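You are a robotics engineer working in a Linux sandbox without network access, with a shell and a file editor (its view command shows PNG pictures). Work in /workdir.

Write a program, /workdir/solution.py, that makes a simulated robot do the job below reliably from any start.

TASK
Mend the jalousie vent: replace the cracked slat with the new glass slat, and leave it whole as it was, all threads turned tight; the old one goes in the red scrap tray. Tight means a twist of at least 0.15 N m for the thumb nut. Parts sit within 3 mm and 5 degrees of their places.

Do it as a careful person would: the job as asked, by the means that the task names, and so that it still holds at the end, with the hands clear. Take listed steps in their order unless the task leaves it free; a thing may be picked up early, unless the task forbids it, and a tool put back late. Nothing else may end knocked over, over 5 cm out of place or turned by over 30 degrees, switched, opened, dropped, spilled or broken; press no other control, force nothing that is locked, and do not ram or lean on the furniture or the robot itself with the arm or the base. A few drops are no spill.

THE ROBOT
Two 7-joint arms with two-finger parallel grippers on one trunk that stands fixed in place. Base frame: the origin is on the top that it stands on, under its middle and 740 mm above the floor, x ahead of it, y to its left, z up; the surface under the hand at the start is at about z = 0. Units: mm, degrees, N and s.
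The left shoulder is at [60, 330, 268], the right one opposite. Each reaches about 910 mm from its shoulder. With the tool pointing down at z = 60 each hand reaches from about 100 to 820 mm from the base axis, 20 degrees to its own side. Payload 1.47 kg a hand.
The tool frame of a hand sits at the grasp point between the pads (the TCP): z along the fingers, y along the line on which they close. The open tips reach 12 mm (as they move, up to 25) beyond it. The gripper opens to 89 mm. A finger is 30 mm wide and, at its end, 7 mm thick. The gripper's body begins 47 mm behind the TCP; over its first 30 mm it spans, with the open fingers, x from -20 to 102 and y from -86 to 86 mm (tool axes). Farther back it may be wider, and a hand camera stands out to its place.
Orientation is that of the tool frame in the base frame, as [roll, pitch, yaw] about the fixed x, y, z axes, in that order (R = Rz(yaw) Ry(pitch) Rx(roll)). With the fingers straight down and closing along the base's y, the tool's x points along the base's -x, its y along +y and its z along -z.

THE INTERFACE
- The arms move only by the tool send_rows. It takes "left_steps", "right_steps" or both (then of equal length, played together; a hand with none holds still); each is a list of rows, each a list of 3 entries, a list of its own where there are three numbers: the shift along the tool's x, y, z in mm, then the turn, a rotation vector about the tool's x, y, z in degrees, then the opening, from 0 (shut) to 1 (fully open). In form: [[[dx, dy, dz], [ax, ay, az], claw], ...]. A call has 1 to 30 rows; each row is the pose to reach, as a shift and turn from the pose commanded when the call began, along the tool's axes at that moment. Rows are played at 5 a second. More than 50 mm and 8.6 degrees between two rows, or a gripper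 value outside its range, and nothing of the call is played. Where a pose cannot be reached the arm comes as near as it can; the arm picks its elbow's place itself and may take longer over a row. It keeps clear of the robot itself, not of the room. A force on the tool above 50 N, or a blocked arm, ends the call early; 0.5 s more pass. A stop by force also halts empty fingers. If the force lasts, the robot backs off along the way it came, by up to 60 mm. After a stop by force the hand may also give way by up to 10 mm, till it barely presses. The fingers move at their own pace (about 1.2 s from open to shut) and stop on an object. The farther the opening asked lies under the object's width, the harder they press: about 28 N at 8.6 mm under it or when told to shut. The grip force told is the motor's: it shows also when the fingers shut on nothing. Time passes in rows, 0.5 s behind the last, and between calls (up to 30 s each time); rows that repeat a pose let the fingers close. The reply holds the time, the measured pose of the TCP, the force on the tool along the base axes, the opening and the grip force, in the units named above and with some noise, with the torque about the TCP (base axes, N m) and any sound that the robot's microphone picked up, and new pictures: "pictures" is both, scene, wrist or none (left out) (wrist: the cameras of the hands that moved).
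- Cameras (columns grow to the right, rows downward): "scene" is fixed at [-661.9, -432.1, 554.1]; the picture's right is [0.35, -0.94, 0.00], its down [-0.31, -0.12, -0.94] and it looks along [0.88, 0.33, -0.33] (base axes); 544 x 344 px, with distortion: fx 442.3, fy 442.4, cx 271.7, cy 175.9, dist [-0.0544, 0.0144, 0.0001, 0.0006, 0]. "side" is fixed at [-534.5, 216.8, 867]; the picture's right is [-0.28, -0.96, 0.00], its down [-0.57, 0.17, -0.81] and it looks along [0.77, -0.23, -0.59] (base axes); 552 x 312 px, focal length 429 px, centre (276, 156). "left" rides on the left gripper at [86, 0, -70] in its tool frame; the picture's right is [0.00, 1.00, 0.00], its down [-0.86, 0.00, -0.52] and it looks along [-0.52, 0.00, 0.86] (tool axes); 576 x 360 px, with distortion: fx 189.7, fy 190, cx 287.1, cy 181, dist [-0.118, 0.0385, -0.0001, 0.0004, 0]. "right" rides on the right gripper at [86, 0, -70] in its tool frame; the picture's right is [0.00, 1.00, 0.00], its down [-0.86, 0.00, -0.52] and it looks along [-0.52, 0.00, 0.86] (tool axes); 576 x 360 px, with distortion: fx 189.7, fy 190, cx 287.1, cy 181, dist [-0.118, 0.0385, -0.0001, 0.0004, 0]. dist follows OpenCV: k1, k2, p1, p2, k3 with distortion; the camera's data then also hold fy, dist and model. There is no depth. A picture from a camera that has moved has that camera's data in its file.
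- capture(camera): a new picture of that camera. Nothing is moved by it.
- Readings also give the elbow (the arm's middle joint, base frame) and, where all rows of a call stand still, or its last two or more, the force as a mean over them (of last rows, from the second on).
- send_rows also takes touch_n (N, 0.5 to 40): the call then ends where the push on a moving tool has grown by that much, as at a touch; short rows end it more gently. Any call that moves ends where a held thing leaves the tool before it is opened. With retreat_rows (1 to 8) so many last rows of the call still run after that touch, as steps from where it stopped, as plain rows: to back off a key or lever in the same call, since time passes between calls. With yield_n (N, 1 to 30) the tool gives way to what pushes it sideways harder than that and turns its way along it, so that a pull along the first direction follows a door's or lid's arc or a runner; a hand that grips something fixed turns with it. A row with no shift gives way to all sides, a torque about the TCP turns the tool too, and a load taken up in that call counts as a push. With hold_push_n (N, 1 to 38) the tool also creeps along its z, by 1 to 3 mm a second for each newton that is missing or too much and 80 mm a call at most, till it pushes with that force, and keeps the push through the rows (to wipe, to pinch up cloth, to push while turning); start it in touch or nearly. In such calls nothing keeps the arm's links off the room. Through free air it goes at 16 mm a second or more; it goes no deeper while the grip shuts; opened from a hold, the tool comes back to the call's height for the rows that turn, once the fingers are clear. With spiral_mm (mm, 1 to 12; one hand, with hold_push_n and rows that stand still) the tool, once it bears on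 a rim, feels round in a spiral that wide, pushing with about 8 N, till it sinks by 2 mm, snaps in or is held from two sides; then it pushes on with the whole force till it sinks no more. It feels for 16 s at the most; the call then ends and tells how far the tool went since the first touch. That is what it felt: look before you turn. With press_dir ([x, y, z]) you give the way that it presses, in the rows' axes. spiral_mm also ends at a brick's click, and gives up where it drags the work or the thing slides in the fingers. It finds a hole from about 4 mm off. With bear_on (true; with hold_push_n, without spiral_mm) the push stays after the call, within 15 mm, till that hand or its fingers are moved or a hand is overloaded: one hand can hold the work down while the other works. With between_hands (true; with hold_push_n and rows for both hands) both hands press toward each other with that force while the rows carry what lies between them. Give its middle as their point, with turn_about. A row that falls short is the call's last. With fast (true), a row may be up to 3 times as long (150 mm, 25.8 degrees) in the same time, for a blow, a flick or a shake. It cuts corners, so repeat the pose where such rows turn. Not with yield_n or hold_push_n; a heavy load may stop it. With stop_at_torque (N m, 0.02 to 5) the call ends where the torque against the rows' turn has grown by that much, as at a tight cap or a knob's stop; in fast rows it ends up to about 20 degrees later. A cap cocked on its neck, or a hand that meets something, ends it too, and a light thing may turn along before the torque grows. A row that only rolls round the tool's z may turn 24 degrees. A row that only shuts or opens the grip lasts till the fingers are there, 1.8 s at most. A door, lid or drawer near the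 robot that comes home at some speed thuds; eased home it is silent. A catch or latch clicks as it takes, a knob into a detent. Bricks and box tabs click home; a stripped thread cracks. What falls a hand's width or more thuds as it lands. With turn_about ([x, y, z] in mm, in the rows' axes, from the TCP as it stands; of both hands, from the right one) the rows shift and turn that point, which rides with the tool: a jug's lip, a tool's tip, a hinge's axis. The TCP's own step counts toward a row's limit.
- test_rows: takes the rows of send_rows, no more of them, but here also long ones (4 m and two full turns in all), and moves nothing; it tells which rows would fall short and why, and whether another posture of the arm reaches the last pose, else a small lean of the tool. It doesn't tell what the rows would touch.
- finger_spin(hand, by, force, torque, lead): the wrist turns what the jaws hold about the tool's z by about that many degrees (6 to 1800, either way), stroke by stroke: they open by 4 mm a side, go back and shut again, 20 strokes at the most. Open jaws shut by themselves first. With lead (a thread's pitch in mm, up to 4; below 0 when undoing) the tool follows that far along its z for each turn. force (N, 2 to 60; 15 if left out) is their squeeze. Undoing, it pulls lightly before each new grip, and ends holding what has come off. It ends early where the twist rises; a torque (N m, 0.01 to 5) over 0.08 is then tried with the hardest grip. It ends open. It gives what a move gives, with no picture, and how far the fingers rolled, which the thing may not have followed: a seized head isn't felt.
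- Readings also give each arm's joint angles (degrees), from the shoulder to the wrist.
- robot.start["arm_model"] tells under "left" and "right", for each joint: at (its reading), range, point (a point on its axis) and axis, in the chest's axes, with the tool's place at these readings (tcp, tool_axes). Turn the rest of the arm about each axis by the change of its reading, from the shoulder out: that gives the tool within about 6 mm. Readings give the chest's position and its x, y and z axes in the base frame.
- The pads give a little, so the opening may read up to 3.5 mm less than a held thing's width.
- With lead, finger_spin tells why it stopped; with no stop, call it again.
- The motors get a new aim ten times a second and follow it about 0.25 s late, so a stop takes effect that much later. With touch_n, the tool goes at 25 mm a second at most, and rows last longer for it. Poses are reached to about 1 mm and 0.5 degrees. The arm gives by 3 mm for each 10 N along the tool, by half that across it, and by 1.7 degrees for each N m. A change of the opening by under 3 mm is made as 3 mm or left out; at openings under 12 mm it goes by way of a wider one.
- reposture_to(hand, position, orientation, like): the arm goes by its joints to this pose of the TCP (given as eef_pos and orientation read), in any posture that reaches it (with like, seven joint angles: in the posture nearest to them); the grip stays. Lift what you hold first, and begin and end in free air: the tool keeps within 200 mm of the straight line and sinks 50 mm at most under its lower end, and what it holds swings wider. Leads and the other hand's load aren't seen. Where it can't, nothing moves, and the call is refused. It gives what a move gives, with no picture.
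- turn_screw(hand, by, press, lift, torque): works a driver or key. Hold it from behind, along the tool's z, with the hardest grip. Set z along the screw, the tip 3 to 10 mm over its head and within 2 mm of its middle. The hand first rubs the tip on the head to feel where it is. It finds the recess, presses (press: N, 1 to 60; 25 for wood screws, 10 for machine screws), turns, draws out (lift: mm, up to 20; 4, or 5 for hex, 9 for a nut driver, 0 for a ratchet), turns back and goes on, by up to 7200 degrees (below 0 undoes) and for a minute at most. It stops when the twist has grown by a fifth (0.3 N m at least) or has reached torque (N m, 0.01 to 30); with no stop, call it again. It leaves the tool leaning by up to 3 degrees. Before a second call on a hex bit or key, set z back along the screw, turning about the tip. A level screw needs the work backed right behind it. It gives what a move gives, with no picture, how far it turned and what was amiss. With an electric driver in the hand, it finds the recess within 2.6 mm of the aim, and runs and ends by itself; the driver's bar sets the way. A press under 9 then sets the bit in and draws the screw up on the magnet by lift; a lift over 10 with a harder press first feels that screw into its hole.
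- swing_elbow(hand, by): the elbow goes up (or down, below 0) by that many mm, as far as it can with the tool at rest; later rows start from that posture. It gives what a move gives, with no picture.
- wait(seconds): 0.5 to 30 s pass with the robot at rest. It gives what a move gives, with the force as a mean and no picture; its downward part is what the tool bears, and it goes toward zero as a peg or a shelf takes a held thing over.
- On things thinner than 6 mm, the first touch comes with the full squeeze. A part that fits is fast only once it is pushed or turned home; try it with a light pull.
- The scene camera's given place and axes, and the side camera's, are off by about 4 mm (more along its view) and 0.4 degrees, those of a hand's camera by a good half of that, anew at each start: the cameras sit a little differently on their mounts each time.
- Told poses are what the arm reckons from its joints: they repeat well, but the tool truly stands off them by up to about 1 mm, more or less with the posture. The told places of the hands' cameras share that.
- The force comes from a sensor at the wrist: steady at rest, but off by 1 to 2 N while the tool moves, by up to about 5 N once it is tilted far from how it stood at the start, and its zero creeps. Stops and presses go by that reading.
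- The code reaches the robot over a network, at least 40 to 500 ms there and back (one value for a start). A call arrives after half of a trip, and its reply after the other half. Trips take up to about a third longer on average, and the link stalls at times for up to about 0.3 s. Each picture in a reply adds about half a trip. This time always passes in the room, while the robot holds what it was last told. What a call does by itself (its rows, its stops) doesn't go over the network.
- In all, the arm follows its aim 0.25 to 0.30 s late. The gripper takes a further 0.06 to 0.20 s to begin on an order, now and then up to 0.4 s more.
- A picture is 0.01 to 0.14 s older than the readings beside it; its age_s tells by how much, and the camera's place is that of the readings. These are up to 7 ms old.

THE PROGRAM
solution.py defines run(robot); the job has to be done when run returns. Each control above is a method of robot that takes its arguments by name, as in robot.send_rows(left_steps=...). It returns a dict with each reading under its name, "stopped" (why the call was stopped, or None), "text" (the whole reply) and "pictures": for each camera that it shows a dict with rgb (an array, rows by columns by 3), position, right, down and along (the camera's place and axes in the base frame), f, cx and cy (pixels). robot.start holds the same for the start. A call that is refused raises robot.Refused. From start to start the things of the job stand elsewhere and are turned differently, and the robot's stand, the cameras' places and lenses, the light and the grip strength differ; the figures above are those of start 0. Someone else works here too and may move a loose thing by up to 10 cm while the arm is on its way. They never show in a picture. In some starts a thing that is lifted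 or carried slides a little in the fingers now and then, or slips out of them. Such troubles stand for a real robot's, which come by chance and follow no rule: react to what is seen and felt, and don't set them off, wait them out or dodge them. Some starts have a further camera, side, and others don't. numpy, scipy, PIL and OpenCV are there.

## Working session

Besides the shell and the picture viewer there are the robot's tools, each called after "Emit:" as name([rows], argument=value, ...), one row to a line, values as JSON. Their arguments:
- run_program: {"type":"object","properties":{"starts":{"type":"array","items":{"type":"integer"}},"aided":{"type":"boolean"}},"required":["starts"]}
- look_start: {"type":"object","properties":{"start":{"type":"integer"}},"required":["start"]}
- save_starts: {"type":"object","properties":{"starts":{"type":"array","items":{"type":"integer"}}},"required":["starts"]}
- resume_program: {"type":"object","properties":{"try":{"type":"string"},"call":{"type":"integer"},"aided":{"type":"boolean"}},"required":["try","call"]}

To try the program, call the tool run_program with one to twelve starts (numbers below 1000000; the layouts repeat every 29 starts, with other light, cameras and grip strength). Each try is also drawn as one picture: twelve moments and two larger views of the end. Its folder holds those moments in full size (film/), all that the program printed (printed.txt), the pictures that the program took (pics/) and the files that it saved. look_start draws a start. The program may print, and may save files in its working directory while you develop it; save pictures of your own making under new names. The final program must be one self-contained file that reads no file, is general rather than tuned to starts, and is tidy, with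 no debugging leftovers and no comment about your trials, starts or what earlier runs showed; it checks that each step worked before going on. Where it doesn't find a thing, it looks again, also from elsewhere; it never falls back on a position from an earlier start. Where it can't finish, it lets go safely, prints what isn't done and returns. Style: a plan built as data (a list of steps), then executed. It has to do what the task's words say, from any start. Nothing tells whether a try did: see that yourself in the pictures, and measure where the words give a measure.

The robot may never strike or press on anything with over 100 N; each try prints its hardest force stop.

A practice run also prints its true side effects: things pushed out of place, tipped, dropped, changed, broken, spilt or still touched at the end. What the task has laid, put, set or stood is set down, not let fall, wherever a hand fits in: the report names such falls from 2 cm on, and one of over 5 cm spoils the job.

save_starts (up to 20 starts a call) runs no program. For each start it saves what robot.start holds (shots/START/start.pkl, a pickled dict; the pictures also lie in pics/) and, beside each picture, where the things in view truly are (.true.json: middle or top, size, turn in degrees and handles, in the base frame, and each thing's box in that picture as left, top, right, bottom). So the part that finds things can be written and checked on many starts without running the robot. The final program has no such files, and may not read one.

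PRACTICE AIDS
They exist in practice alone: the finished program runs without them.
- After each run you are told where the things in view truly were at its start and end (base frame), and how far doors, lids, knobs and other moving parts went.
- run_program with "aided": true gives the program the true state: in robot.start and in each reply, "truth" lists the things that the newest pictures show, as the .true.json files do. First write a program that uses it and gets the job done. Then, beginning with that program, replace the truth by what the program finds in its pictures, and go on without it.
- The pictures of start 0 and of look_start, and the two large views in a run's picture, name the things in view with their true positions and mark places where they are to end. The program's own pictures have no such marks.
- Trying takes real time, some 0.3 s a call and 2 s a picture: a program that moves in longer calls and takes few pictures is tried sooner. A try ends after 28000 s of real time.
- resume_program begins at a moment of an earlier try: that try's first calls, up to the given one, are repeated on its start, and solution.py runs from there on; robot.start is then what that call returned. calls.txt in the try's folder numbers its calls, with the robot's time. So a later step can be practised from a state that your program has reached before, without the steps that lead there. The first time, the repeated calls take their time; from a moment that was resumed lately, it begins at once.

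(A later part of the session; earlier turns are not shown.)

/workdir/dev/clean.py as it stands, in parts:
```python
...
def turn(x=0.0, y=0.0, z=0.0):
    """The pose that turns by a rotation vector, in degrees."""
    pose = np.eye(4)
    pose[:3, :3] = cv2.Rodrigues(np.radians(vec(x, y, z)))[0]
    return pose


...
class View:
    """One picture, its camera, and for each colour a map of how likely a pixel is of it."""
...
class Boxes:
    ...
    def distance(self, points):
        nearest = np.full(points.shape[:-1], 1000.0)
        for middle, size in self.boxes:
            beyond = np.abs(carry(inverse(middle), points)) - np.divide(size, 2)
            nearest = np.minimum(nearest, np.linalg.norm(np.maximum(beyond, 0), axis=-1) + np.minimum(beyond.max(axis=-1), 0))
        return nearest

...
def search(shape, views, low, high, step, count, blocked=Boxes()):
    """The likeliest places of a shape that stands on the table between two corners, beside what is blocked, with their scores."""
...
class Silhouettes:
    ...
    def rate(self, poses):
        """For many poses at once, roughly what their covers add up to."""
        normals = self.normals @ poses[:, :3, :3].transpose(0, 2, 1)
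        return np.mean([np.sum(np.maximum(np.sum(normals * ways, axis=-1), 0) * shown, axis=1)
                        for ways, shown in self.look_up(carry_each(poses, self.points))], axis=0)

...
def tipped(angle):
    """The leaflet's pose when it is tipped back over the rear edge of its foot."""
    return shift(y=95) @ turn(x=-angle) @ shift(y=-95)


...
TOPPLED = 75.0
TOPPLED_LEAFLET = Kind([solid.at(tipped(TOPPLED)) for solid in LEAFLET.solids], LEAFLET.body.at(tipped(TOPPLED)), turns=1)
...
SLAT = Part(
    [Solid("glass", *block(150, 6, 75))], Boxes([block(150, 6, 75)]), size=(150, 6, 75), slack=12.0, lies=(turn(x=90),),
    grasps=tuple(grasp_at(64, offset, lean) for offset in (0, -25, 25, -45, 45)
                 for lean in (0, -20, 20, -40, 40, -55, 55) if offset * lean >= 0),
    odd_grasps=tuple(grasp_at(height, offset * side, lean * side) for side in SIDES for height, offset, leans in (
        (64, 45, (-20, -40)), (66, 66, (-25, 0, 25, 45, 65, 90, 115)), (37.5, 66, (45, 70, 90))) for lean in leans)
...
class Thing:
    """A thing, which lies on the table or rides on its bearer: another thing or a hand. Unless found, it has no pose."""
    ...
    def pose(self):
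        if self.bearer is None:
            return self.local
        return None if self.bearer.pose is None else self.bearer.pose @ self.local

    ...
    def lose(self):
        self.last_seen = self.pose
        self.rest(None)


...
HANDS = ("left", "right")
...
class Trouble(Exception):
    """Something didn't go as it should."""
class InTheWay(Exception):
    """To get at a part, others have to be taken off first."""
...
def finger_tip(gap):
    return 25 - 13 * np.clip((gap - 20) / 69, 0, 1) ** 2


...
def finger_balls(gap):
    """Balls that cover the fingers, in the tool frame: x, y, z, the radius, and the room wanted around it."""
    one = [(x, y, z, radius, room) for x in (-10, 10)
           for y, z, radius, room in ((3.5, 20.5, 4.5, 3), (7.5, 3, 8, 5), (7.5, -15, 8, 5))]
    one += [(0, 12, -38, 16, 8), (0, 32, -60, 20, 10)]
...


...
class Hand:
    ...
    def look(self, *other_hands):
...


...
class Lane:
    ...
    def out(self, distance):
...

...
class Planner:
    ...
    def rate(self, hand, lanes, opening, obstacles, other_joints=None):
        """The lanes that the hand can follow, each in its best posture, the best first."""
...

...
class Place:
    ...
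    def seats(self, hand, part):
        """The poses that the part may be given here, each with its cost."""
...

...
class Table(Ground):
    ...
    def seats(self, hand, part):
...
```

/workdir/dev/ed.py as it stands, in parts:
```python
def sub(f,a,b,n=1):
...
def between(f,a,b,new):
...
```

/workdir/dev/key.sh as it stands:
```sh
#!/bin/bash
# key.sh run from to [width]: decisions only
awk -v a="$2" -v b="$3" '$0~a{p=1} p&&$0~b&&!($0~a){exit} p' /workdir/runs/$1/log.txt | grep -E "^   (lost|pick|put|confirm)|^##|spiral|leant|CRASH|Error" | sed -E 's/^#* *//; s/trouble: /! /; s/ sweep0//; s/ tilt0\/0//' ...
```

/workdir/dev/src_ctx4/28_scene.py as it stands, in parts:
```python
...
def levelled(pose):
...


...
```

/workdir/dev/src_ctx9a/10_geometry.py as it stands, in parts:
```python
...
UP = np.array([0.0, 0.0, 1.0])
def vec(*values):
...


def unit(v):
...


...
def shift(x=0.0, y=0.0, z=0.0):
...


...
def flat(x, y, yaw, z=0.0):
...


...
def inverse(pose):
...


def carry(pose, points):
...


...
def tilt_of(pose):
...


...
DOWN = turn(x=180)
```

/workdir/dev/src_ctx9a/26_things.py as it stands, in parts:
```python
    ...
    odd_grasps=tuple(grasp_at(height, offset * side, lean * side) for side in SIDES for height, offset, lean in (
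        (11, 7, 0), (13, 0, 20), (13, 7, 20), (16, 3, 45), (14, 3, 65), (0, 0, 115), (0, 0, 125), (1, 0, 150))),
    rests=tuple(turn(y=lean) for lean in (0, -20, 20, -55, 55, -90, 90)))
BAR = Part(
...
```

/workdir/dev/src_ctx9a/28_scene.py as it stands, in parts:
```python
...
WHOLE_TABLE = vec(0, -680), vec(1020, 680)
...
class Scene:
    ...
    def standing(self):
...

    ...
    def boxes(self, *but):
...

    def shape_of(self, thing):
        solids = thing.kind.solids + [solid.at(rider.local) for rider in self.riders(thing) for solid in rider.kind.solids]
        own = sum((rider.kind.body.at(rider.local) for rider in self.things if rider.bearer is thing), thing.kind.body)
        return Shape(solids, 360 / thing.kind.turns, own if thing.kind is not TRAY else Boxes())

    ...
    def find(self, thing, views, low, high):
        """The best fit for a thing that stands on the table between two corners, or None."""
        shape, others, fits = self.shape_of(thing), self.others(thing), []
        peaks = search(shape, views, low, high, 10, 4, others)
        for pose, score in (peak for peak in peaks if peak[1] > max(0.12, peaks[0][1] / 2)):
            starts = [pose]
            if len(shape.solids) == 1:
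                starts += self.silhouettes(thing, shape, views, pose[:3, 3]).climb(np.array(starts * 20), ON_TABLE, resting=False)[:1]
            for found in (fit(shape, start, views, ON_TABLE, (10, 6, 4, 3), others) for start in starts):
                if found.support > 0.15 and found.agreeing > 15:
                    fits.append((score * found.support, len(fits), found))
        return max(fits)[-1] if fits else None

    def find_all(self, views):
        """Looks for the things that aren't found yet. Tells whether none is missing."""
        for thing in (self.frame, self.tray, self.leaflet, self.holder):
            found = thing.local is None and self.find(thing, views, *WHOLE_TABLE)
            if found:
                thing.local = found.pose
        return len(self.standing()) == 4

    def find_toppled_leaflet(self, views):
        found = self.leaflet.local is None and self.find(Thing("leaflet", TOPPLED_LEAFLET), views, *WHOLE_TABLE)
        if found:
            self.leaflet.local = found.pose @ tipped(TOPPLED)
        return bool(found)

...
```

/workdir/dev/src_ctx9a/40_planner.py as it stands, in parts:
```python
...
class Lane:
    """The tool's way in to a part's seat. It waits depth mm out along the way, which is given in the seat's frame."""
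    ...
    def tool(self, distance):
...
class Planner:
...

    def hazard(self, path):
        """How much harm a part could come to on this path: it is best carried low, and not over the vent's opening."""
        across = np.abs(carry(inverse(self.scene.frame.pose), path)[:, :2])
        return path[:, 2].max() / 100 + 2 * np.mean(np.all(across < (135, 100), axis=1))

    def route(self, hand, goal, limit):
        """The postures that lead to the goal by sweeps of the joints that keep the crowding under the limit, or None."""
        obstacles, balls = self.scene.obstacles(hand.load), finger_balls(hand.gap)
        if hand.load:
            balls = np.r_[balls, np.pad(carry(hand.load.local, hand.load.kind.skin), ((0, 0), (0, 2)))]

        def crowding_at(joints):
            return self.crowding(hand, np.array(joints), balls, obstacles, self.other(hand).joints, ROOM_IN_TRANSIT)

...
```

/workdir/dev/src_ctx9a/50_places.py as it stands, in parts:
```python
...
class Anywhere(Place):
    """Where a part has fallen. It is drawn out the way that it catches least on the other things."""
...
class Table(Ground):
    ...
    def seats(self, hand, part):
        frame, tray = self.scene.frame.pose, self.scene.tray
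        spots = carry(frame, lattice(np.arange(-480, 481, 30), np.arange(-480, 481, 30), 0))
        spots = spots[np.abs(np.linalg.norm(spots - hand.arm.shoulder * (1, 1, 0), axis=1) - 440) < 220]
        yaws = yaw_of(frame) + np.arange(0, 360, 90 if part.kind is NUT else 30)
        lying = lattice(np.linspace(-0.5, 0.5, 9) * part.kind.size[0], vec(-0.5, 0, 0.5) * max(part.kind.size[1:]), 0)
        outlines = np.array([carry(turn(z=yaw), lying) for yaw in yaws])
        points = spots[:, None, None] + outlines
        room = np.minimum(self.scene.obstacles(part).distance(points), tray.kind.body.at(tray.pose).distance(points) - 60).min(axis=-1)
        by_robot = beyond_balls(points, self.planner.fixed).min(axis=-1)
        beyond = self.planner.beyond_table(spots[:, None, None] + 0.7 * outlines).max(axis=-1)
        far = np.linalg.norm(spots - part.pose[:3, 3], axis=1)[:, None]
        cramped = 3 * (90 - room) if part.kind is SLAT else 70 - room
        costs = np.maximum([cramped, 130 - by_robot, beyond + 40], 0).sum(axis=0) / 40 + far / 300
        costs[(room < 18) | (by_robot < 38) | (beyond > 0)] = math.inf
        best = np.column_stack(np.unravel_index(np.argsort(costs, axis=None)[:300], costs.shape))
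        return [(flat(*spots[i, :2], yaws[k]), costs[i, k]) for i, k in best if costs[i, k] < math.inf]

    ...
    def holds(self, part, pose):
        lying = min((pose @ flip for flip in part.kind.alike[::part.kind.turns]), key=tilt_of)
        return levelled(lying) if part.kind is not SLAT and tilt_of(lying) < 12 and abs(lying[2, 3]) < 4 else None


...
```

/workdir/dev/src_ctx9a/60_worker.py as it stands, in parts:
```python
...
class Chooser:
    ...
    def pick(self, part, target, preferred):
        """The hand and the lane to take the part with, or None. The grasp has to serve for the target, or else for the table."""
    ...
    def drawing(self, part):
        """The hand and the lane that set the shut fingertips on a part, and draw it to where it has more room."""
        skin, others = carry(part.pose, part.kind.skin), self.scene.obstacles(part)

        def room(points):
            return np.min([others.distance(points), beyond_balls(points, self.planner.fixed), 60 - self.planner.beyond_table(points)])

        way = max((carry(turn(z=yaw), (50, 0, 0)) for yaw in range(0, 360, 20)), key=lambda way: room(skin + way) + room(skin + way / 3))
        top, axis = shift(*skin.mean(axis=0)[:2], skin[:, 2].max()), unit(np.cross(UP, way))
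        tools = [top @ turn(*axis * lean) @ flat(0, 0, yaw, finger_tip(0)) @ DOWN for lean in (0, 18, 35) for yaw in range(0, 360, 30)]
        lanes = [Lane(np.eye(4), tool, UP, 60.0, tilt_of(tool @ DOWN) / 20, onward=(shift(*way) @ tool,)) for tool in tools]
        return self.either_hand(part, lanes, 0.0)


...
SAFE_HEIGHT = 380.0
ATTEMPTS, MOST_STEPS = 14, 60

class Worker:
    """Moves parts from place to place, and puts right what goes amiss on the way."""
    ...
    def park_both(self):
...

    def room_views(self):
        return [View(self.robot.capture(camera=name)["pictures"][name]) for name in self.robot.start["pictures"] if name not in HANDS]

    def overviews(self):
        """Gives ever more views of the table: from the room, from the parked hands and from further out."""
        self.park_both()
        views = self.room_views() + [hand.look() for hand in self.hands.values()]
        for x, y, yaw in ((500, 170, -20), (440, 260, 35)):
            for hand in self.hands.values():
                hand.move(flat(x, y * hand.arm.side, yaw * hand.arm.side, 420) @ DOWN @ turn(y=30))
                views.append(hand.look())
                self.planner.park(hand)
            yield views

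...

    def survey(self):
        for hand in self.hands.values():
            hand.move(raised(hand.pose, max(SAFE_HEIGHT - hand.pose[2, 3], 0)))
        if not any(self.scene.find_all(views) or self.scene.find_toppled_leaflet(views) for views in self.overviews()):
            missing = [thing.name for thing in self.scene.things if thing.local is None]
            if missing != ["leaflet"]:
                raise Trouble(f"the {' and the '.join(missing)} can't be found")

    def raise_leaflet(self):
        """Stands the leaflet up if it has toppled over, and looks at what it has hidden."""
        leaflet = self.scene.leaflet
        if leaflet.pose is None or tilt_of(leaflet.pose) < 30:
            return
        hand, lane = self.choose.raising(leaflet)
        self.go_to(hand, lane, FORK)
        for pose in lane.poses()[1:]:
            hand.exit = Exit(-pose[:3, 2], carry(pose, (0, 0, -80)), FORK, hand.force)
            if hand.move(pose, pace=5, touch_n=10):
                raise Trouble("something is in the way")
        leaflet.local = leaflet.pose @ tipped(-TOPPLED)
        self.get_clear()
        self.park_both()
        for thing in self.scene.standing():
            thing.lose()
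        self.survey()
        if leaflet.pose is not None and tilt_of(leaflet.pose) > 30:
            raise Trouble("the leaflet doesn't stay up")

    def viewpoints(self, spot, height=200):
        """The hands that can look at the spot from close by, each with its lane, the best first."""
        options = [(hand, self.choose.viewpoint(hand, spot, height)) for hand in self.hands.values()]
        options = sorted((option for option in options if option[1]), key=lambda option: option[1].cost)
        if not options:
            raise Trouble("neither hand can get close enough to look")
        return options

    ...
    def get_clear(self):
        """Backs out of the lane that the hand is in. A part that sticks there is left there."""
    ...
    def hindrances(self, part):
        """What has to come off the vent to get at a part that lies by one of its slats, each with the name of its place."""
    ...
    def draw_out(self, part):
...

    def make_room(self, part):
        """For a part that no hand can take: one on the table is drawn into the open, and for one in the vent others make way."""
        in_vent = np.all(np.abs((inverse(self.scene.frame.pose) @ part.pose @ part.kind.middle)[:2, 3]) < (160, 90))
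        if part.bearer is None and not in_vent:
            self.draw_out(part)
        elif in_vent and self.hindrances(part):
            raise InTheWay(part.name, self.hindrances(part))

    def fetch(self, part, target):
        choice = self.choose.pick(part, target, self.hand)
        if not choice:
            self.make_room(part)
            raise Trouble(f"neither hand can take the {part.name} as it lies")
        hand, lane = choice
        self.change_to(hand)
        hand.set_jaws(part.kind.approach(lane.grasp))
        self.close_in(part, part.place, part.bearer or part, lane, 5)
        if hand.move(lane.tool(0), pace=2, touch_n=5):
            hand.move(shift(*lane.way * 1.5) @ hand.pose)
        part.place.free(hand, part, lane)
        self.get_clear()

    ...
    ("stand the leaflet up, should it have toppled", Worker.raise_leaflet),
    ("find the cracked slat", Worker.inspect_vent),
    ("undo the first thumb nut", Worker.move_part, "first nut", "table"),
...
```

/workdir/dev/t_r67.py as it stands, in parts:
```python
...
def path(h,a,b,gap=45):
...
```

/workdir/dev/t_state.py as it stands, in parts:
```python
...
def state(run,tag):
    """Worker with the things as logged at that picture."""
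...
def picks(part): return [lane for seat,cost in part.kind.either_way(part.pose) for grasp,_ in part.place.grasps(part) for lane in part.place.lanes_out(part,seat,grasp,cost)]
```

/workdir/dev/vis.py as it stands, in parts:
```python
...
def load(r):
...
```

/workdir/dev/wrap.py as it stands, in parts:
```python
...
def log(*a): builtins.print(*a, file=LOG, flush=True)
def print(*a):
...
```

View /workdir/view/m.png

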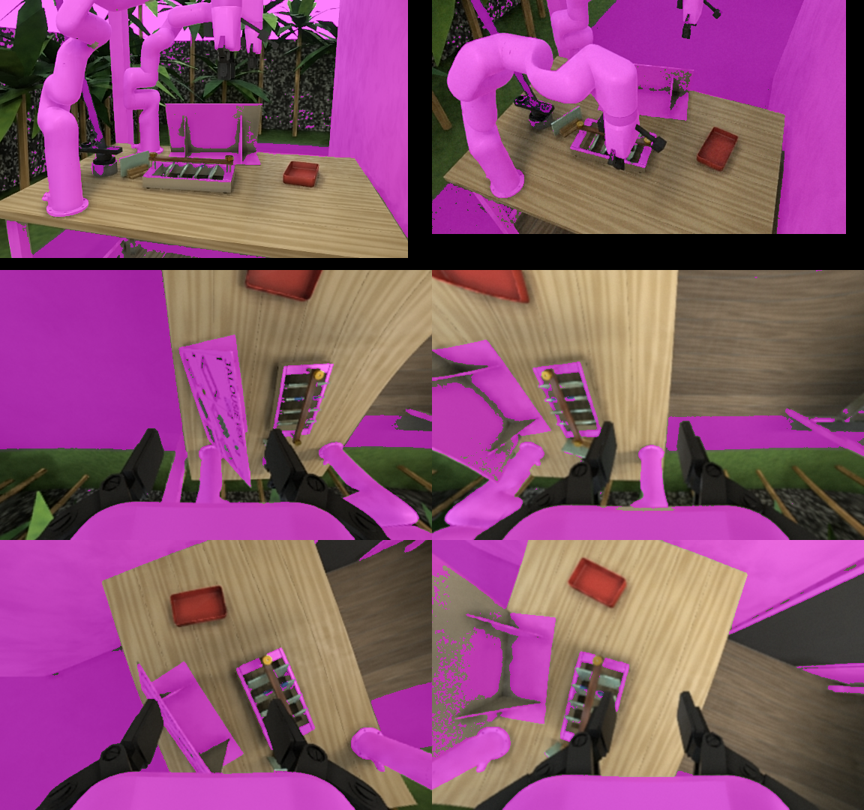

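```bash
cd /workdir && python3 - <<'P'
import sys; sys.path.insert(0,'dev')
from ed import *
sub('28_scene.py','''            starts = [pose]
            if len(shape.solids) == 1:''','''            starts = [pose, pose @ turn(z=180)] if thing is self.leaflet else [pose]
            if len(shape.solids) == 1:''')
sub('28_scene.py','''        found = self.leaflet.local is None and self.find(Thing("leaflet", TOPPLED_LEAFLET), views, *WHOLE_TABLE)
''','''        found = self.find(Thing("leaflet", TOPPLED_LEAFLET), views, *WHOLE_TABLE)
''')
sub('28_scene.py','''        """Looks for the things that aren't found yet. Tells whether none is missing."""''','''        """Looks for the things that aren't found yet. Tells whether none is missing, or the leaflet lies over some."""''')
sub('28_scene.py','''        return len(self.standing()) == 4
''','''        return len(self.standing()) == 4 or self.leaflet.local is None and self.find_toppled_leaflet(views)
''')
sub('60_worker.py',' or self.scene.find_toppled_leaflet(views) for views in self.overviews()):',' for views in self.overviews()):')
between('60_worker.py','        leaflet.local = leaflet.pose @ tipped(-TOPPLED)\n','    def viewpoints(self, spot','''        leaflet.local = levelled(leaflet.pose @ tipped(-TOPPLED))
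        self.get_clear()
        self.park_both()
        if self.scene.find_toppled_leaflet(self.glance()):
            raise Trouble("the leaflet doesn't stay up")
        for thing in (self.scene.frame, self.scene.holder):
            thing.lose()

''')
between('60_worker.py','    def room_views(self):','        for x, y, yaw in ((500, 170','''    def glance(self):
        """The views of all the cameras as they stand."""
        fixed = [name for name in self.robot.start["pictures"] if name not in HANDS]
        return [View(self.robot.capture(camera=name)["pictures"][name]) for name in fixed] + [hand.look() for hand in self.hands.values()]

    def overviews(self):
        """Gives ever more views of the table: from the room, from the parked hands and from further out."""
        self.park_both()
        views = self.glance()
''')
sub('60_worker.py','''            views = self.room_views() + [hand.look() for hand in self.hands.values()]
            found = self.scene.find(leaflet, views, leaflet''','''            found = self.scene.find(leaflet, self.glance(), leaflet''')
sub('60_worker.py','''        """Stands the leaflet up if it has toppled over, and looks at what it has hidden."""''','''        """Stands the leaflet up if it has toppled over. What it has hidden has to be found anew."""''')
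sub('60_worker.py','''    def survey(self):
''','''    def survey(self):
        if len(self.scene.standing()) == 4:
            return
''')
sub('60_worker.py','''    ("find the cracked slat", Worker''','''    ("find what was hidden", Worker.survey),
    ("find the cracked slat", Worker''')
P
./build.sh; for s in 133 148; do echo; echo == $s; grep "^##" runs/024_start$s/log.txt | tail -n +7 | cut -c4-70 | sed 's/  trouble: /!/' | uniq -c | sed -E 's/^ *1 //; s/^ *//' | tr '\n' '|' | cut -c1-2600; done
```

```text
2081 solution.py
smoke ok

== 133
lay the cracked slat in the scrap tray|fit the new slat|FORCED DROP new slat [440.3 -331.0 99.1]|!the new slat slipped out of the fingers|!the jaws shut to 0 mm, not on the new slat|lay the slat 4 aside|fit the new slat|!the jaws shut to 10 mm, not on the new slat|lay the slat 2 aside|fit the new slat|put the slat 2 back|2 !the slat 2 stops 33 mm short of its seat|!the slat 2 stops 35 mm short of its seat|!the slat 2 has to be taken anew|put the slat 4 back|put the keeper bar back|tighten the first thumb nut|tighten the second thumb nut|FORCED DROP second nut [523.7 -292.0 147.9]|!the second nut slipped out of the fingers|lay the first nut aside|lay the keeper bar aside|lay the slat 4 aside|lay the second nut aside|put the slat 4 back|!it found no way there; nothing moved|put the keeper bar back|put the first nut back|tighten the second thumb nut|lay the first nut aside|lay the keeper bar aside|lay the slat 4 aside|lay the second nut aside|put the slat 4 back|!it found no way there; nothing moved|put the keeper bar back|put the first nut back|tighten the second thumb nut|lay the first nut aside|lay the keeper bar aside|lay the slat 4 aside|lay the second nut aside|put the slat 4 back|!it found no way there; nothing moved|put the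 keeper bar back|put the first nut back|tighten the second thumb nut|lay the first nut aside|lay the keeper bar aside|lay the slat 4 aside|lay the second nut aside|put the slat 4 back|!it found no way there; nothing moved|put the keeper bar back|put the first nut back|tighten the second thumb nut|lay the first nut aside|lay the keeper bar aside|lay the slat 4 aside|lay the second nut aside|put the slat 4 back|put the keeper bar back|put the first nut back|tighten the second thumb nut|lay the first nut aside|lay the keeper bar aside|lay the slat 4 aside|Not done: lay the second nut aside; put the slat 4 back; put the ke|

== 148
take the keeper bar off|lay the cracked slat in the scrap tray|FORCED DROP cracked slat [339.9 -226.4 113.2]|2 !the cracked slat slipped out of the fingers|!the jaws shut to 67 mm, not on the cracked slat|fit the new slat|put the keeper bar back|tighten the first thumb nut|FORCED DROP first nut [176.4 -98.1 107.3]|!the first nut slipped out of the fingers|4 !the first nut can't be found|lay the keeper bar aside|lay the slat 1 aside|lay the first nut aside|!neither hand can take the first nut as it lies|!the first nut can't be found|2 !neither hand can take the first nut as it lies|!the first nut can't be found|3 !neither hand can take the first nut as it lies|2 !the first nut can't be found|4 !neither hand can take the first nut as it lies|Not done: lay the first nut aside; put the slat 1 back; put the kee|
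```

```bash
cd /workdir; python3 - <<'P'
import glob,re
n=0; runs=0
for f in sorted(glob.glob('/workdir/runs/0*/log.txt')):
    r=f.split('/')[-2]
    if r[:3] not in ('015','017','018','019','020','021','022','024'): continue
    runs+=1
    L=open(f).read().split('\n'); step=''
    for i,l in enumerate(L):
        if l.startswith('## ') and 'trouble' not in l and 'FORCED' not in l and 'PRETEND' not in l: step=l[3:]
        if 'trouble' in l and 'slipped' in l and not any('FORCED' in x for x in L[max(0,i-4):i]):
            n+=1
            prev=[x for x in L[max(0,i-3):i] if re.match(r'\d+ t',x)][-1]
            kind='REPOSE' if 'REPOSE' in prev else re.search(r'\d+x\[[^\]]*\]',prev).group(0)
            z=re.search(r'-> \[[^ ]* [^ ]* ([^\]]*)\]',prev).group(1)
            lost=next((x for x in L[i:i+60] if x.startswith('   lost')),'')
            m=re.search(r'\[[^ ]* [^ ]* ([^ ]*) ',lost)
            print(r[:3],r[9:],step[:26],'|',l.split('the ')[1].split(' slipped')[0],kind[:24],'z',z,'-> z',m and m.group(1))
print(n,runs)
P
```

```text
015 32 fit the new slat | new slat 14x[-18.5 -0.1 -50.9] z 144.4 -> z None
015 38 put the keeper bar back | keeper bar 15x[-0.1 0.2 -59.5] z 51.6 -> z None
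015 38 put the keeper bar back | keeper bar 15x[-0.5 -0.0 -60.0] z 78.8 -> z None
015 45 put the keeper bar back | keeper bar REPOSE z 132.0 -> z None
015 50 undo the second thumb nut | second nut 9x[-0.1 -0.0 -34.7] z 170.2 -> z None
017 59 lay the cracked slat in th | cracked slat REPOSE z 95.8 -> z 2.8
017 66 tighten the first thumb nu | first nut 15x[0.2 0.2 -59.5] z 65.3 -> z 12.9
018 60 undo the second thumb nut | second nut 9x[0.1 -0.0 -35.7] z 159.4 -> z 106.4
018 60 lay the cracked slat in th | cracked slat 23x[0.4 0.3 -89.6] z 116.9 -> z 44.3
018 60 tighten the second thumb n | second nut REPOSE z 144.9 -> z 11.2
019 88 lay the cracked slat in th | cracked slat REPOSE z 172.3 -> z 2.4
019 92 lay the cracked slat in th | cracked slat 17x[0.2 0.2 -64.0] z 128.6 -> z 62.0
019 92 lay the cracked slat in th | cracked slat 16x[-8.7 -0.2 -59.8] z 150.3 -> z 49.8
019 92 lay the cracked slat in th | cracked slat 28x[0.4 0.2 -109.7] z 120.7 -> z 47.2
019 92 lay the cracked slat in th | cracked slat REPOSE z 80.2 -> z None
020 15 tighten the second thumb n | second nut 16x[-0.0 0.1 -61.1] z 88.5 -> z None
020 23 lay the cracked slat in th | cracked slat 23x[-30.3 -0.0 -84.7] z 111.7 -> z 43.5
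021 44 undo the first thumb nut | first nut REPOSE z 207.2 -> z 7.7
021 44 take the keeper bar off | keeper bar 15x[0.1 0.3 -59.8] z 128.3 -> z 86.8
021 52 undo the second thumb nut | second nut 9x[0.0 0.2 -35.2] z 167.8 -> z 107.0
022 141 fit the new slat | new slat 26x[-0.1 -0.8 -103.9] z 92.3 -> z 43.5
022 142 lay the cracked slat in th | cracked slat 23x[0.2 -0.6 -88.5] z 113.9 -> z 45.2
022 142 lay the new slat aside | new slat 23x[-31.2 -0.2 -84.4] z 107.6 -> z 44.8
024 142 put the keeper bar back | keeper bar REPOSE z 139.8 -> z 5.3
024 145 put the slat 4 back | slat 4 14x[0.1 -0.4 -52.1] z 30.1 -> z 2.5
024 147 fit the new slat | new slat REPOSE z 310.6 -> z 46.8
024 148 undo the second thumb nut | second nut 9x[0.1 -0.0 -35.3] z 151.0 -> z 105.6
024 148 lay the cracked slat in th | cracked slat 26x[0.5 0.1 -102.0] z 93.8 -> z 43.9
024 149 take the keeper bar off | keeper bar 16x[-0.1 -0.1 -61.7] z 167.5 -> z 86.7
024 149 fit the new slat | new slat 27x[-4.5 0.0 -105.2] z 162.2 -> z 33.4
30 71
```

```bash
cd /workdir && python3 - <<'P'
import sys; sys.path.insert(0,'dev')
from ed import *
between('40_planner.py','    def hazard(self, path):','    def route(self','''    def hazard(self, paths):
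        """How much harm a part could come to on each path: it is best carried low, and well clear of the vent's opening."""
        over_opening = np.clip(self.scene.within_vent(paths) / 40 + 0.4, 0, 1)
        return paths[..., 2].max(axis=-1) / 100 + 2 * over_opening.mean(axis=-1)

''')
sub('28_scene.py','''    def shape_of(self, thing):''','''    def within_vent(self, points):
        """How far inside of the vent's outline the points lie, seen from above."""
        return np.min(vec(160, 88) - np.abs(carry(inverse(self.frame.pose), points)[..., :2]), axis=-1)

    def shape_of(self, thing):''')
sub('50_places.py','''        far = np.linalg.norm(spots - part.pose[:3, 3], axis=1)[:, None]
''','''        way = np.linalg.norm(spots - part.pose[:3, 3], axis=1) / 300 + 2 * self.planner.hazard(np.linspace(part.pose[:3, 3], spots, 12, axis=1))
''')
sub('50_places.py','.sum(axis=0) / 40 + far / 300','.sum(axis=0) / 40 + way[:, None] - way.min()')
sub('50_places.py','''        return levelled(lying) if part.kind is not SLAT and tilt_of(lying) < 12 and abs(lying[2, 3]) < 4 else None
''','''        in_the_open = tilt_of(lying) < 12 and abs(lying[2, 3]) < 4 and self.scene.within_vent(lying[:3, 3]) < 0
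        return levelled(lying) if part.kind is not SLAT and in_the_open else None
''')
between('60_worker.py','    def make_room(self, part):','    def fetch(self','''    def make_room(self, part):
        """For a part that no hand can take: others make way for it in the vent, or else it is drawn into the open."""
        if self.scene.within_vent((part.pose @ part.kind.middle)[:3, 3]) > 0 and self.hindrances(part):
            raise InTheWay(part.name, self.hindrances(part))
        if part.bearer is None and carry(part.pose, part.kind.skin)[:, 2].min() < 8:
            self.draw_out(part)

''')
between('60_worker.py','        way = max((carry(turn(z=yaw), (50, 0, 0))','        lanes = [Lane(np.eye(4), tool, UP, 60.0','''        ways = [carry(turn(z=yaw), (length, 0, 0)) for yaw in range(0, 360, 15) for length in (25, 50)]
        way = max(ways, key=lambda way: sum(room(skin + way * share) for share in (0.2, 0.6, 1)))
        top, axis = shift(*skin.mean(axis=0)[:2], skin[:, 2].max()), unit(np.cross(UP, way))
        tools = [shift(*unit(way) * off) @ top @ turn(*axis * lean) @ flat(0, 0, yaw, finger_tip(0)) @ DOWN
                 for off in (0, 7) for lean in (0, 12, 24, 36) for yaw in range(0, 360, 20)]
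''')
sub('60_worker.py','ATTEMPTS, MOST_STEPS = 14, 60','ATTEMPTS, MOST_STEPS = 14, 44')
P
grep -n "def carry" -A3 src/10_geometry.py | head -5; ./build.sh; cat > /tmp/tdraw.py <<'P'
import sys; sys.path.insert(0,'/workdir/dev')
exec(open('/workdir/dev/t_state.py').read())
for run,name in (('024_start145','second nut'),('024_start148','first nut')):
    txt=open(f'runs/{run}/log.txt').read().split('\n'); ls=[x for x in txt if x.startswith('   lost') and name in x and 'None' not in x][-3:]
    for x in ls:
        tag=x.split('@')[1].split()[0]; w,l=state(run,tag); part=w.scene[name]
        L=pickle.load(open(f'runs/{run}/log.pkl','rb')); k=[i for i,y in enumerate(L) if y['tag']==tag][0]
        for y in L[k:]:
            loc=[t for t in y.get('things',[]) if t[0]==name]
            if loc and loc[0][1] is not None and loc[0][2] is None: part.local=loc[0][1]; break
        if part.pose is None: continue
        part.place=Anywhere(w.scene)
        print(x[:110], carry(inverse(w.scene.frame.pose),(part.pose@part.kind.middle)[:3,3]))
        try:
            h,ln=w.choose.drawing(part); print('  ',h.name,round(ln.cost,1),round(tilt_of(ln.tool(0)@DOWN)),(ln.onward[0]-ln.tool(0))[:3,3])
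            part.local=ln.onward[0]@inverse(ln.tool(0))@part.local
            print('  ',round(w.scene.boxes(part).distance(carry(part.pose,part.kind.skin)).min()), w.choose.pick(part,w.table,w.hand) is not None)
        except Trouble as e: print('  ',e)
P
python3 /tmp/tdraw.py; dev/key.sh 024_start147 "fit the new" "put the keeper" 120 | head -30
```

```text
59:def carry(pose, points):
60-    return np.asarray(points, float) @ pose[:3, :3].T + pose[:3, 3]
61-
62-
63:def carry_each(poses, points):
2087 solution.py
smoke ok
   lost@1011 second nut [528.0 -4.9 7.7 117.1] s0.45 n229 f0.59 a259  [100. -45.   8.]
   left 0.3 0 [-43.  25.   0.]
   37 False
   lost@1007 first nut [250.3 -53.8 13.2 33.7] s0.38 n168 f0.60 a197 err[-1.5 1.0 -0.8 -0.0] tilt90/97 [-123.    8.   13.]
   left 1.4 24 [-13. -48.   0.]
   31 False
fit the new slat
pick new slat from Holder by right cost0.0 grasp[6 0 80 -0 20 0] way[0.0 0.0 1.0] sweep70
FORCED DROP new slat [223.6 -29.4 67.4]
put new slat in Clips cost0.0 seat[444.8 -150.6 12.0 50.9] tilt31
! something is in the way
put new slat in Clips cost0.2 seat[444.4 -150.6 11.8 -129.1] tilt31
! the new slat stops 38 mm short of its seat
put new slat in Clips cost0.8 seat[444.3 -150.6 11.7 50.9] tilt31
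! the new slat slipped out of the fingers
lost@283 new slat [470.4 -195.9 46.8 -111.9] s0.24 n65 f0.78 a3683 err[0.4 0.1 -0.2 34.1] tilt63/63
lost@290 new slat [470.4 -195.7 47.0 68.1] s0.24 n129 f0.70 a4096 err[0.4 0.3 -0.0 34.1] tilt63/117
pick new slat from Anywhere by left cost6.4 grasp[71 -15 38 88 20 20] way[-0.4 0.1 0.9]
confirm@293 new slat d[0.3 0.2 0.0 0.1 0.1 -0.4] s0.44 n51 f1.00 a3089 err[0.6 0.5 -0.3 34.2] tilt63/117
confirm@296 new slat d[-1.0 -0.2 -0.4 0.3 -0.2 0.1] s0.29 n34 f1.00 a2775 err[0.2 -0.6 1.0 34.2] tilt63/117
put new slat in Clips None
put new slat in Clips cost0.6 seat[445.1 -149.7 12.1 -129.4] tilt31
! the new slat stops 25 mm short of its seat
put new slat in Clips cost1.5 seat[444.5 -150.1 11.9 -129.2] tilt31
! something is in the way
put new slat in Clips cost2.3 seat[444.4 -150.0 11.9 -129.1] tilt31
! something is in the way
put new slat in Table cost6.7 seat[332.4 -366.6 5.3 140.8] tilt50
lost@385 new slat [371.5 -354.8 2.1 133.2] s0.94 n331 f0.96 a11510 err[0.5 0.2 -0.9 0.2] tilt90/91
lost@392 new slat [371.3 -354.9 2.1 133.2] s0.91 n645 f0.95 a11891 err[0.3 0.1 -0.9 0.2] tilt90/90
! the new slat has to be taken anew
lost@403 new slat [371.6 -355.4 2.6 -46.6] s0.83 n258 f0.95 a13723 err[0.6 -0.4 -0.4 0.4] tilt90/91
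lost@411 new slat [371.1 -355.9 3.5 -46.8] s0.84 n555 f0.93 a11853 err[0.1 -0.9 0.5 0.2] tilt90/94
pick new slat from Anywhere by left cost6.4 grasp[7 -15 38 88 20 20] way[-0.3 0.3 0.9]
confirm@414 new slat d[0.8 -3.2 -0.8 -3.6 -0.1 0.4] s0.91 n107 f1.00 a8861 err[1.2 -0.7 -0.3 0.1] tilt90/90
confirm@417 new slat d[0.7 -3.3 -1.1 -3.7 -0.0 0.4] s0.87 n102 f0.98 a8770 err[1.4 -0.6 -0.3 0.1] tilt90/90
```

```bash
cd /workdir && cat >> /tmp/tdraw.py <<'P'
        lanes=picks(part); print('   lanes',len(lanes),[len(w.choose.rate(h,part,lanes)) for h in w.hands.values()],[len(w.table.seats(h,part)) for h in w.hands.values()],[(t.name,t.bearer and t.bearer.name) for t in w.scene.slats])
        for h in w.hands.values(): why(w,h,part,lanes,2)
P
python3 /tmp/tdraw.py 2>&1 | cut -c1-190; python3 - <<'P'
exec(open('/workdir/dev/clean.py').read())
print(finger_balls(46).round())
P
```

```text
   lost@1011 second nut [528.0 -4.9 7.7 117.1] s0.45 n229 f0.59 a259  [100. -45.   8.]
   left 0.3 0 [-43.  25.   0.]
   37 False
   lanes 144 [0, 0] [300, 300] [('slat 1', 'vent'), ('slat 2', 'vent'), ('cracked slat', 'scrap tray'), ('slat 4', None)]
left crowd 2.05 ball 22/43 strain 0.00 miss 0.0 sweep 0 [ -8.  30.  32. 112.  21.  50.  63.] [  -8. -150.]
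left crowd 2.05 ball 22/43 strain 0.00 miss 0.0 sweep 0 [ -6.  28.  33. 113.  23.  49.  65.] [  -8. -150.]
right crowd 2.05 ball 23/43 strain 1.72 miss 0.0 sweep 0 [ 64.  63. -42.  54.  23. 102. 153.] [  8. 150.]
right crowd 2.05 ball 23/43 strain 1.90 miss 0.0 sweep 0 [ 61.  61. -35.  54.  17. 101. 155.] [  8. 150.]
   lost@1007 first nut [250.3 -53.8 13.2 33.7] s0.38 n168 f0.60 a197 err[-1.5 1.0 -0.8 -0.0] tilt90/97 [-123.    8.   13.]
   left 1.4 24 [-13. -48.   0.]
   31 False
   lanes 164 [0, 0] [160, 300] [('slat 1', None), ('slat 2', 'vent'), ('cracked slat', 'scrap tray'), ('slat 4', 'vent')]
left crowd 1.43 ball 21/43 strain 1.78 miss 0.0 sweep 0 [  31.   49.   47.   85.  -23.   92. -154.] [18. 65.]
left crowd 1.43 ball 21/43 strain 1.88 miss 0.0 sweep 0 [  37.   54.   44.   74.  -24.   95. -155.] [18. 65.]
right crowd 1.43 ball 21/43 strain 1.02 miss 0.0 sweep 0 [  75.  -26.  -56.  165.   16.   39. -114.] [18. 65.]
right crowd 1.43 ball 21/43 strain 1.06 miss 0.0 sweep 0 [  79.  -30.  -55.  166.   13.   36. -106.] [18. 65.]
[[-10. -26.  19.   4.   3.]
 [-10. -30.   1.   8.   5.]
 [-10. -30. -17.   8.   5.]
 [ 10. -26.  19.   4.   3.]
 [ 10. -30.   1.   8.   5.]
 [ 10. -30. -17.   8.   5.]
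 [  0. -35. -40.  16.   8.]
 [  0. -55. -62.  20.  10.]
 [-10.  26.  19.   4.   3.]
 [-10.  30.   1.   8.   5.]
 [-10.  30. -17.   8.   5.]
 [ 10.  26.  19.   4.   3.]
 [ 10.  30.   1.   8.   5.]
 [ 10.  30. -17.   8.   5.]
 [  0.  35. -40.  16.   8.]
 [  0.  55. -62.  20.  10.]]
```

```bash
cd /workdir && python3 - <<'P'
import sys; sys.path.insert(0,'dev')
from ed import *
sub('26_things.py','''        (11, 7, 0), (13, 0, 20), (13, 7, 20), (16, 3, 45), (14, 3, 65), (0, 0, 115), (0, 0, 125), (1, 0, 150))),
    rests=tuple(turn(y=lean) for lean in (0, -20, 20, -55, 55, -90, 90)))''','''        (11, 7, 0), (13, 0, 20), (13, 7, 20), (16, 3, 45), (14, 3, 65), (10, 0, 90),
        (0, 0, 115), (0, 0, 125), (1, 0, 150), (6, 3, 180))),
    rests=tuple(turn(y=lean) for lean in (0, -20, 20, -55, 55, -90, 90, 180)))''')
P
./build.sh; python3 /tmp/tdraw.py 2>&1 | cut -c1-150 | grep -v "crowd"; dev/key.sh 024_start149 "lay the cracked" "fit the new" 110 | head -14; echo; dev/key.sh 024_start146 "lay the cracked" "fit the new" 130 | head -16; echo; grep -B3 "keeper bar isn't where" runs/024_start134/log.txt | cut -c1-140; grep -B2 "nut isn't where" runs/024_start105/log.txt runs/024_start142/log.txt | cut -c1-170;  python3 dev/t_moved.py 024 | grep -v leaflet | cut -c1-100 | head
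```

```text
2088 solution.py
smoke ok
   lost@1011 second nut [528.0 -4.9 7.7 117.1] s0.45 n229 f0.59 a259  [100. -45.   8.]
   left 0.3 0 [-43.  25.   0.]
   37 False
   lanes 216 [0, 0] [300, 300] [('slat 1', 'vent'), ('slat 2', 'vent'), ('cracked slat', 'scrap tray'), ('slat 4', None)]
   lost@1007 first nut [250.3 -53.8 13.2 33.7] s0.38 n168 f0.60 a197 err[-1.5 1.0 -0.8 -0.0] tilt90/97 [-123.    8.   13.]
   left 1.4 24 [-13. -48.   0.]
   31 False
   lanes 236 [0, 0] [160, 300] [('slat 1', None), ('slat 2', 'vent'), ('cracked slat', 'scrap tray'), ('slat 4', 'vent')]
lay the cracked slat in the scrap tray
pick cracked slat from Clips by right cost0.7 grasp[-6 0 80 -0 -20 -0] way[0.5 -0.1 0.9]
3 put cracked slat in Tray None
! the cracked slat can't be put there as it is held
put cracked slat in Table cost5.5 seat[309.6 -306.5 5.3 -8.7] tilt50
lost@419 cracked slat [314.3 -276.1 2.2 -7.8] s0.92 n326 f0.99 a10578 err[0.3 -1.1 -0.8 0.2] tilt90/88
lost@426 cracked slat [314.2 -276.2 2.3 -7.8] s0.91 n625 f0.99 a10822 err[0.2 -1.2 -0.7 0.2] tilt90/89
! the cracked slat has to be taken anew
lost@437 cracked slat [314.1 -276.0 2.4 172.1] s0.92 n324 f0.99 a11175 err[0.1 -1.0 -0.6 0.1] tilt90/90
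lost@445 cracked slat [313.8 -276.1 2.3 172.1] s0.83 n575 f0.97 a10449 err[-0.2 -1.1 -0.7 0.1] tilt90/90
pick cracked slat from Anywhere by right cost6.3 grasp[42 -15 38 88 20 20] way[0.4 -0.1 0.9]
confirm@449 cracked slat d[0.0 0.3 0.4 -0.0 0.1 0.4] s0.80 n94 f0.98 a7072 err[-0.2 -0.7 -0.4 0.2] tilt90/90
confirm@452 cracked slat d[0.7 0.4 0.4 -0.1 0.2 0.1] s0.88 n103 f0.99 a6110 err[-1.0 -0.5 -0.2 0.2] tilt90/90
put cracked slat in Tray None

lay the cracked slat in the scrap tray
pick cracked slat from Clips by right cost0.0 grasp[-6 0 80 -0 -20 -0] way[0.5 -0.1 0.9]
put cracked slat in Tray None
FORCED DROP cracked slat [559.0 -32.0 121.6]
! the cracked slat slipped out of the fingers
lost@248 cracked slat [543.5 -33.5 43.4 -83.4] s0.32 n75 f0.78 a4578 err[-0.5 0.5 -0.6 31.6] tilt63/118
lost@255 cracked slat [543.8 -33.6 44.2 -83.4] s0.16 n90 f0.53 a3568 NO err[-0.2 0.4 0.2 31.6] tilt63/118
pick cracked slat from Anywhere by left cost6.5 grasp[71 -15 38 88 20 20] way[-0.4 -0.2 0.9]
confirm@258 cracked slat d[-0.2 -0.3 -0.0 -0.3 0.1 0.0] s0.47 n55 f1.00 a3249 err[-0.2 0.5 0.1 31.7] tilt63/117
confirm@261 cracked slat d[1.5 0.3 -0.6 -0.7 0.4 0.1] s0.46 n54 f1.00 a2853 err[0.1 -0.9 1.7 31.9] tilt63/117
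! the left hand stopped in row 1 (left hand): the held thing left the tool; the commanded pose is now the measured one
lost@282 cracked slat [542.0 -31.4 44.6 98.4] s0.22 n60 f0.65 a5231 err[0.0 0.6 0.6 31.4] tilt63/63
lost@289 cracked slat [541.8 -31.4 44.4 -81.8] s0.23 n118 f0.62 a3798 err[-0.2 0.6 0.4 31.2] tilt63/63
pick cracked slat from Anywhere by right cost11.3 grasp[-71 -15 38 88 -20 -20] way[-0.4 -0.1 0.9]
confirm@293 cracked slat d[0.8 -0.0 -0.5 0.1 0.3 0.5] s0.51 n55 f0.99 a5730 err[-0.5 -0.4 0.6 31.1] tilt63/63
confirm@296 cracked slat d[-0.3 -0.2 -0.5 -1.4 0.0 -0.0] s0.62 n57 f1.00 a5893 err[-0.2 0.5 -0.5 31.1] tilt63/64

285 t488 r 14x[0.8 -0.0 54.9] {'touch_n': 6}-> [455.5 140.1 36.0] F[-1.4 -1.2 5.2] Mz-0.01 g40.4  
   follow@286 keeper bar d[0.0 -0.0 0.1 0.0] s0.00 n0 f-0.89 a-8566 NO err[30.8 21.5 0.0 -0.0] tilt0/0
287 t491 r 13x[0.0 0.1 -51.3] {'touch_n': 7}-> [455.1 139.3 83.8] F[0.1 0.3 -0.1] Mz-0.01 g40.0  
##   trouble: the keeper bar isn't where it was seen
runs/024_start105/log.txt-   follow@337 first nut d[-0.0 0.0 0.1 0.0] s0.00 n0 f-1.00 a-620 NO err[13.8 79.2 0.0 -0.0] tilt0/0
runs/024_start105/log.txt-338 t554 l 14x[-0.2 -0.0 -54.6] {'touch_n': 7}-> [238.3 -208.3 87.6] F[0.3 -0.1 -0.4] Mz-0.01 g45.2  
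runs/024_start105/log.txt:##   trouble: the first nut isn't where it was seen
--
runs/024_start142/log.txt-   follow@389 first nut d[0.0 -0.0 0.1 0.0] s0.00 n0 f-1.00 a-649 NO err[14.0 87.6 0.0 -0.0] tilt0/0
runs/024_start142/log.txt-390 t879 l 14x[-0.0 -0.2 -54.3] {'touch_n': 7}-> [273.7 -191.6 87.9] F[-0.3 -0.3 -0.3] Mz-0.01 g46.0  
runs/024_start142/log.txt:##   trouble: the first nut isn't where it was seen
024_start136 red scrap tray 370 -> 374 [-23.   3.] 0
10 runs
```

```bash
cd /workdir && python3 /tmp/tdraw.py 2>&1 | cut -c1-150 | grep "left crowd"; awk '/lay the cracked/{p=1} /fit the new/{exit} p' runs/024_start149/log.txt | grep -E "put |jaws@|pick|find@|##|follow" | cut -c1-135 | sed -n '2,16p;22,50p' | grep -v confirm
```

```text
left crowd 0.88 ball 24/43 strain 0.00 miss 0.0 sweep 0 [  34.   20.    1.  116.    2.   42. -119.] [  3. 180.]
left crowd 0.88 ball 24/43 strain 0.72 miss 0.0 sweep 0 [  69.   25.  -36.  115.   22.   45. -133.] [  3. 180.]
left crowd 0.89 ball 24/43 strain 0.00 miss 0.0 sweep 0 [ 66.  16.   1. 119.   2.  52.   9.] [-17. -90.]
left crowd 0.89 ball 24/43 strain 0.00 miss 0.0 sweep 0 [ 66.  17.   1. 118.   2.  52.   9.] [-17. -90.]
   find@329 leaflet [443.8 299.0 0.0 -5.6] s0.34 n425 err[-2.2 3.0 -0.6] tilt0/0
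   pick cracked slat from Clips by right cost0.7 grasp[-6 0 80 -0 -20 -0] way[0.5 -0.1 0.9] sweep0
   follow@333 vent far d[-0.9 0.7 0.6 -0.1] s0.68 n504 f0.00 a0 err[0.1 0.1 0.2] tilt0/0
   follow@336 vent d[0.4 -0.5 -0.4 0.0] s0.61 n398 f0.00 a0 err[0.4 -0.5 0.3] tilt0/0
   jaws@344 cracked slat d[0.7 -0.1 -0.0 0.0 -0.8 -0.1] s0.78 n31 f0.78 a686 err[-0.2 -0.7 0.1 -0.1] tilt31/31
   put cracked slat in Tray None
   jaws@349 cracked slat d[-0.1 -0.1 0.0 -0.0 -0.3 -0.2] s0.56 n46 f0.74 a620 err[-0.5 -0.5 -0.3 0.1] tilt14/15
   put cracked slat in Tray None
   jaws@363 cracked slat d[-0.3 -0.8 -0.2 -0.3 0.8 0.2] s0.72 n85 f0.99 a979 err[-0.1 -2.1 0.2 -2.5] tilt98/99
   put cracked slat in Tray None
   jaws@384 cracked slat d[-0.1 -0.1 1.2 -0.0 0.7 -0.1] s0.63 n71 f0.57 a279 err[0.3 1.9 2.5 -0.1] tilt165/15
##   trouble: the cracked slat can't be put there as it is held
   find@401 leaflet [443.4 300.4 0.0 -5.4] s0.33 n362 err[-2.6 4.4 -0.4] tilt0/0
   jaws@402 cracked slat d[-0.0 0.0 0.0 -0.0 -0.0 0.0] s0.24 n18 f-0.25 a-94 NO err[-0.8 1.8 3.8 -0.4] tilt165/16
   jaws@403 cracked slat d[-0.0 0.0 0.0 -0.0 -0.0 0.0] s0.25 n20 f-0.24 a-91 NO err[-0.8 1.8 3.8 -0.4] tilt165/16
   jaws@460 cracked slat d[-0.8 -0.7 -0.1 -0.1 -0.0 0.5] s0.74 n79 f0.98 a3418 err[-1.3 -0.5 -0.1 27.0] tilt90/90
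   put cracked slat in Tray None
   jaws@468 cracked slat d[2.6 6.0 -0.0 -0.0 -0.0 -8.7] s0.39 n76 f0.86 a1518 err[0.6 -1.5 1.0 16.4] tilt136/44
##   trouble: the cracked slat has slid in the fingers
   find@475 leaflet [445.3 298.4 0.0 -6.2] s0.32 n484 err[-0.7 2.4 -1.2] tilt0/0
   jaws@476 cracked slat d[-0.4 0.6 -0.0 0.0 -0.0 -0.8] s0.35 n37 f0.85 a1837 err[0.6 -1.0 0.5 15.8] tilt136/44
   put cracked slat in Tray None
   jaws@482 cracked slat d[-0.9 -0.2 -0.0 -0.1 0.0 0.4] s0.54 n98 f0.91 a1522 err[-1.2 0.0 -0.3 15.3] tilt138/42
   put cracked slat in Tray cost1.1 seat[916.2 161.7 6.5 96.8] tilt45 sweep0
   follow@499 scrap tray far d[-3.0 0.9 1.1 -1.4] s0.80 n97 f1.00 a36261 err[-0.5 0.1 -0.6] tilt0/0
   jaws@499 cracked slat d[-0.9 0.3 -0.7 -0.0 0.8 0.2] s0.79 n38 f0.89 a1224 err[1.6 -2.9 1.0 -0.6] tilt135/45
   follow@502 scrap tray d[0.6 0.5 0.1 0.5] s0.99 n81 f0.94 a22637 err[0.1 0.6 -0.1] tilt0/0
   jaws@502 cracked slat d[3.5 -0.7 2.1 0.1 -2.7 -0.5] s0.94 n45 f0.79 a1124 err[-0.7 -0.9 1.5 1.8] tilt135/45
```

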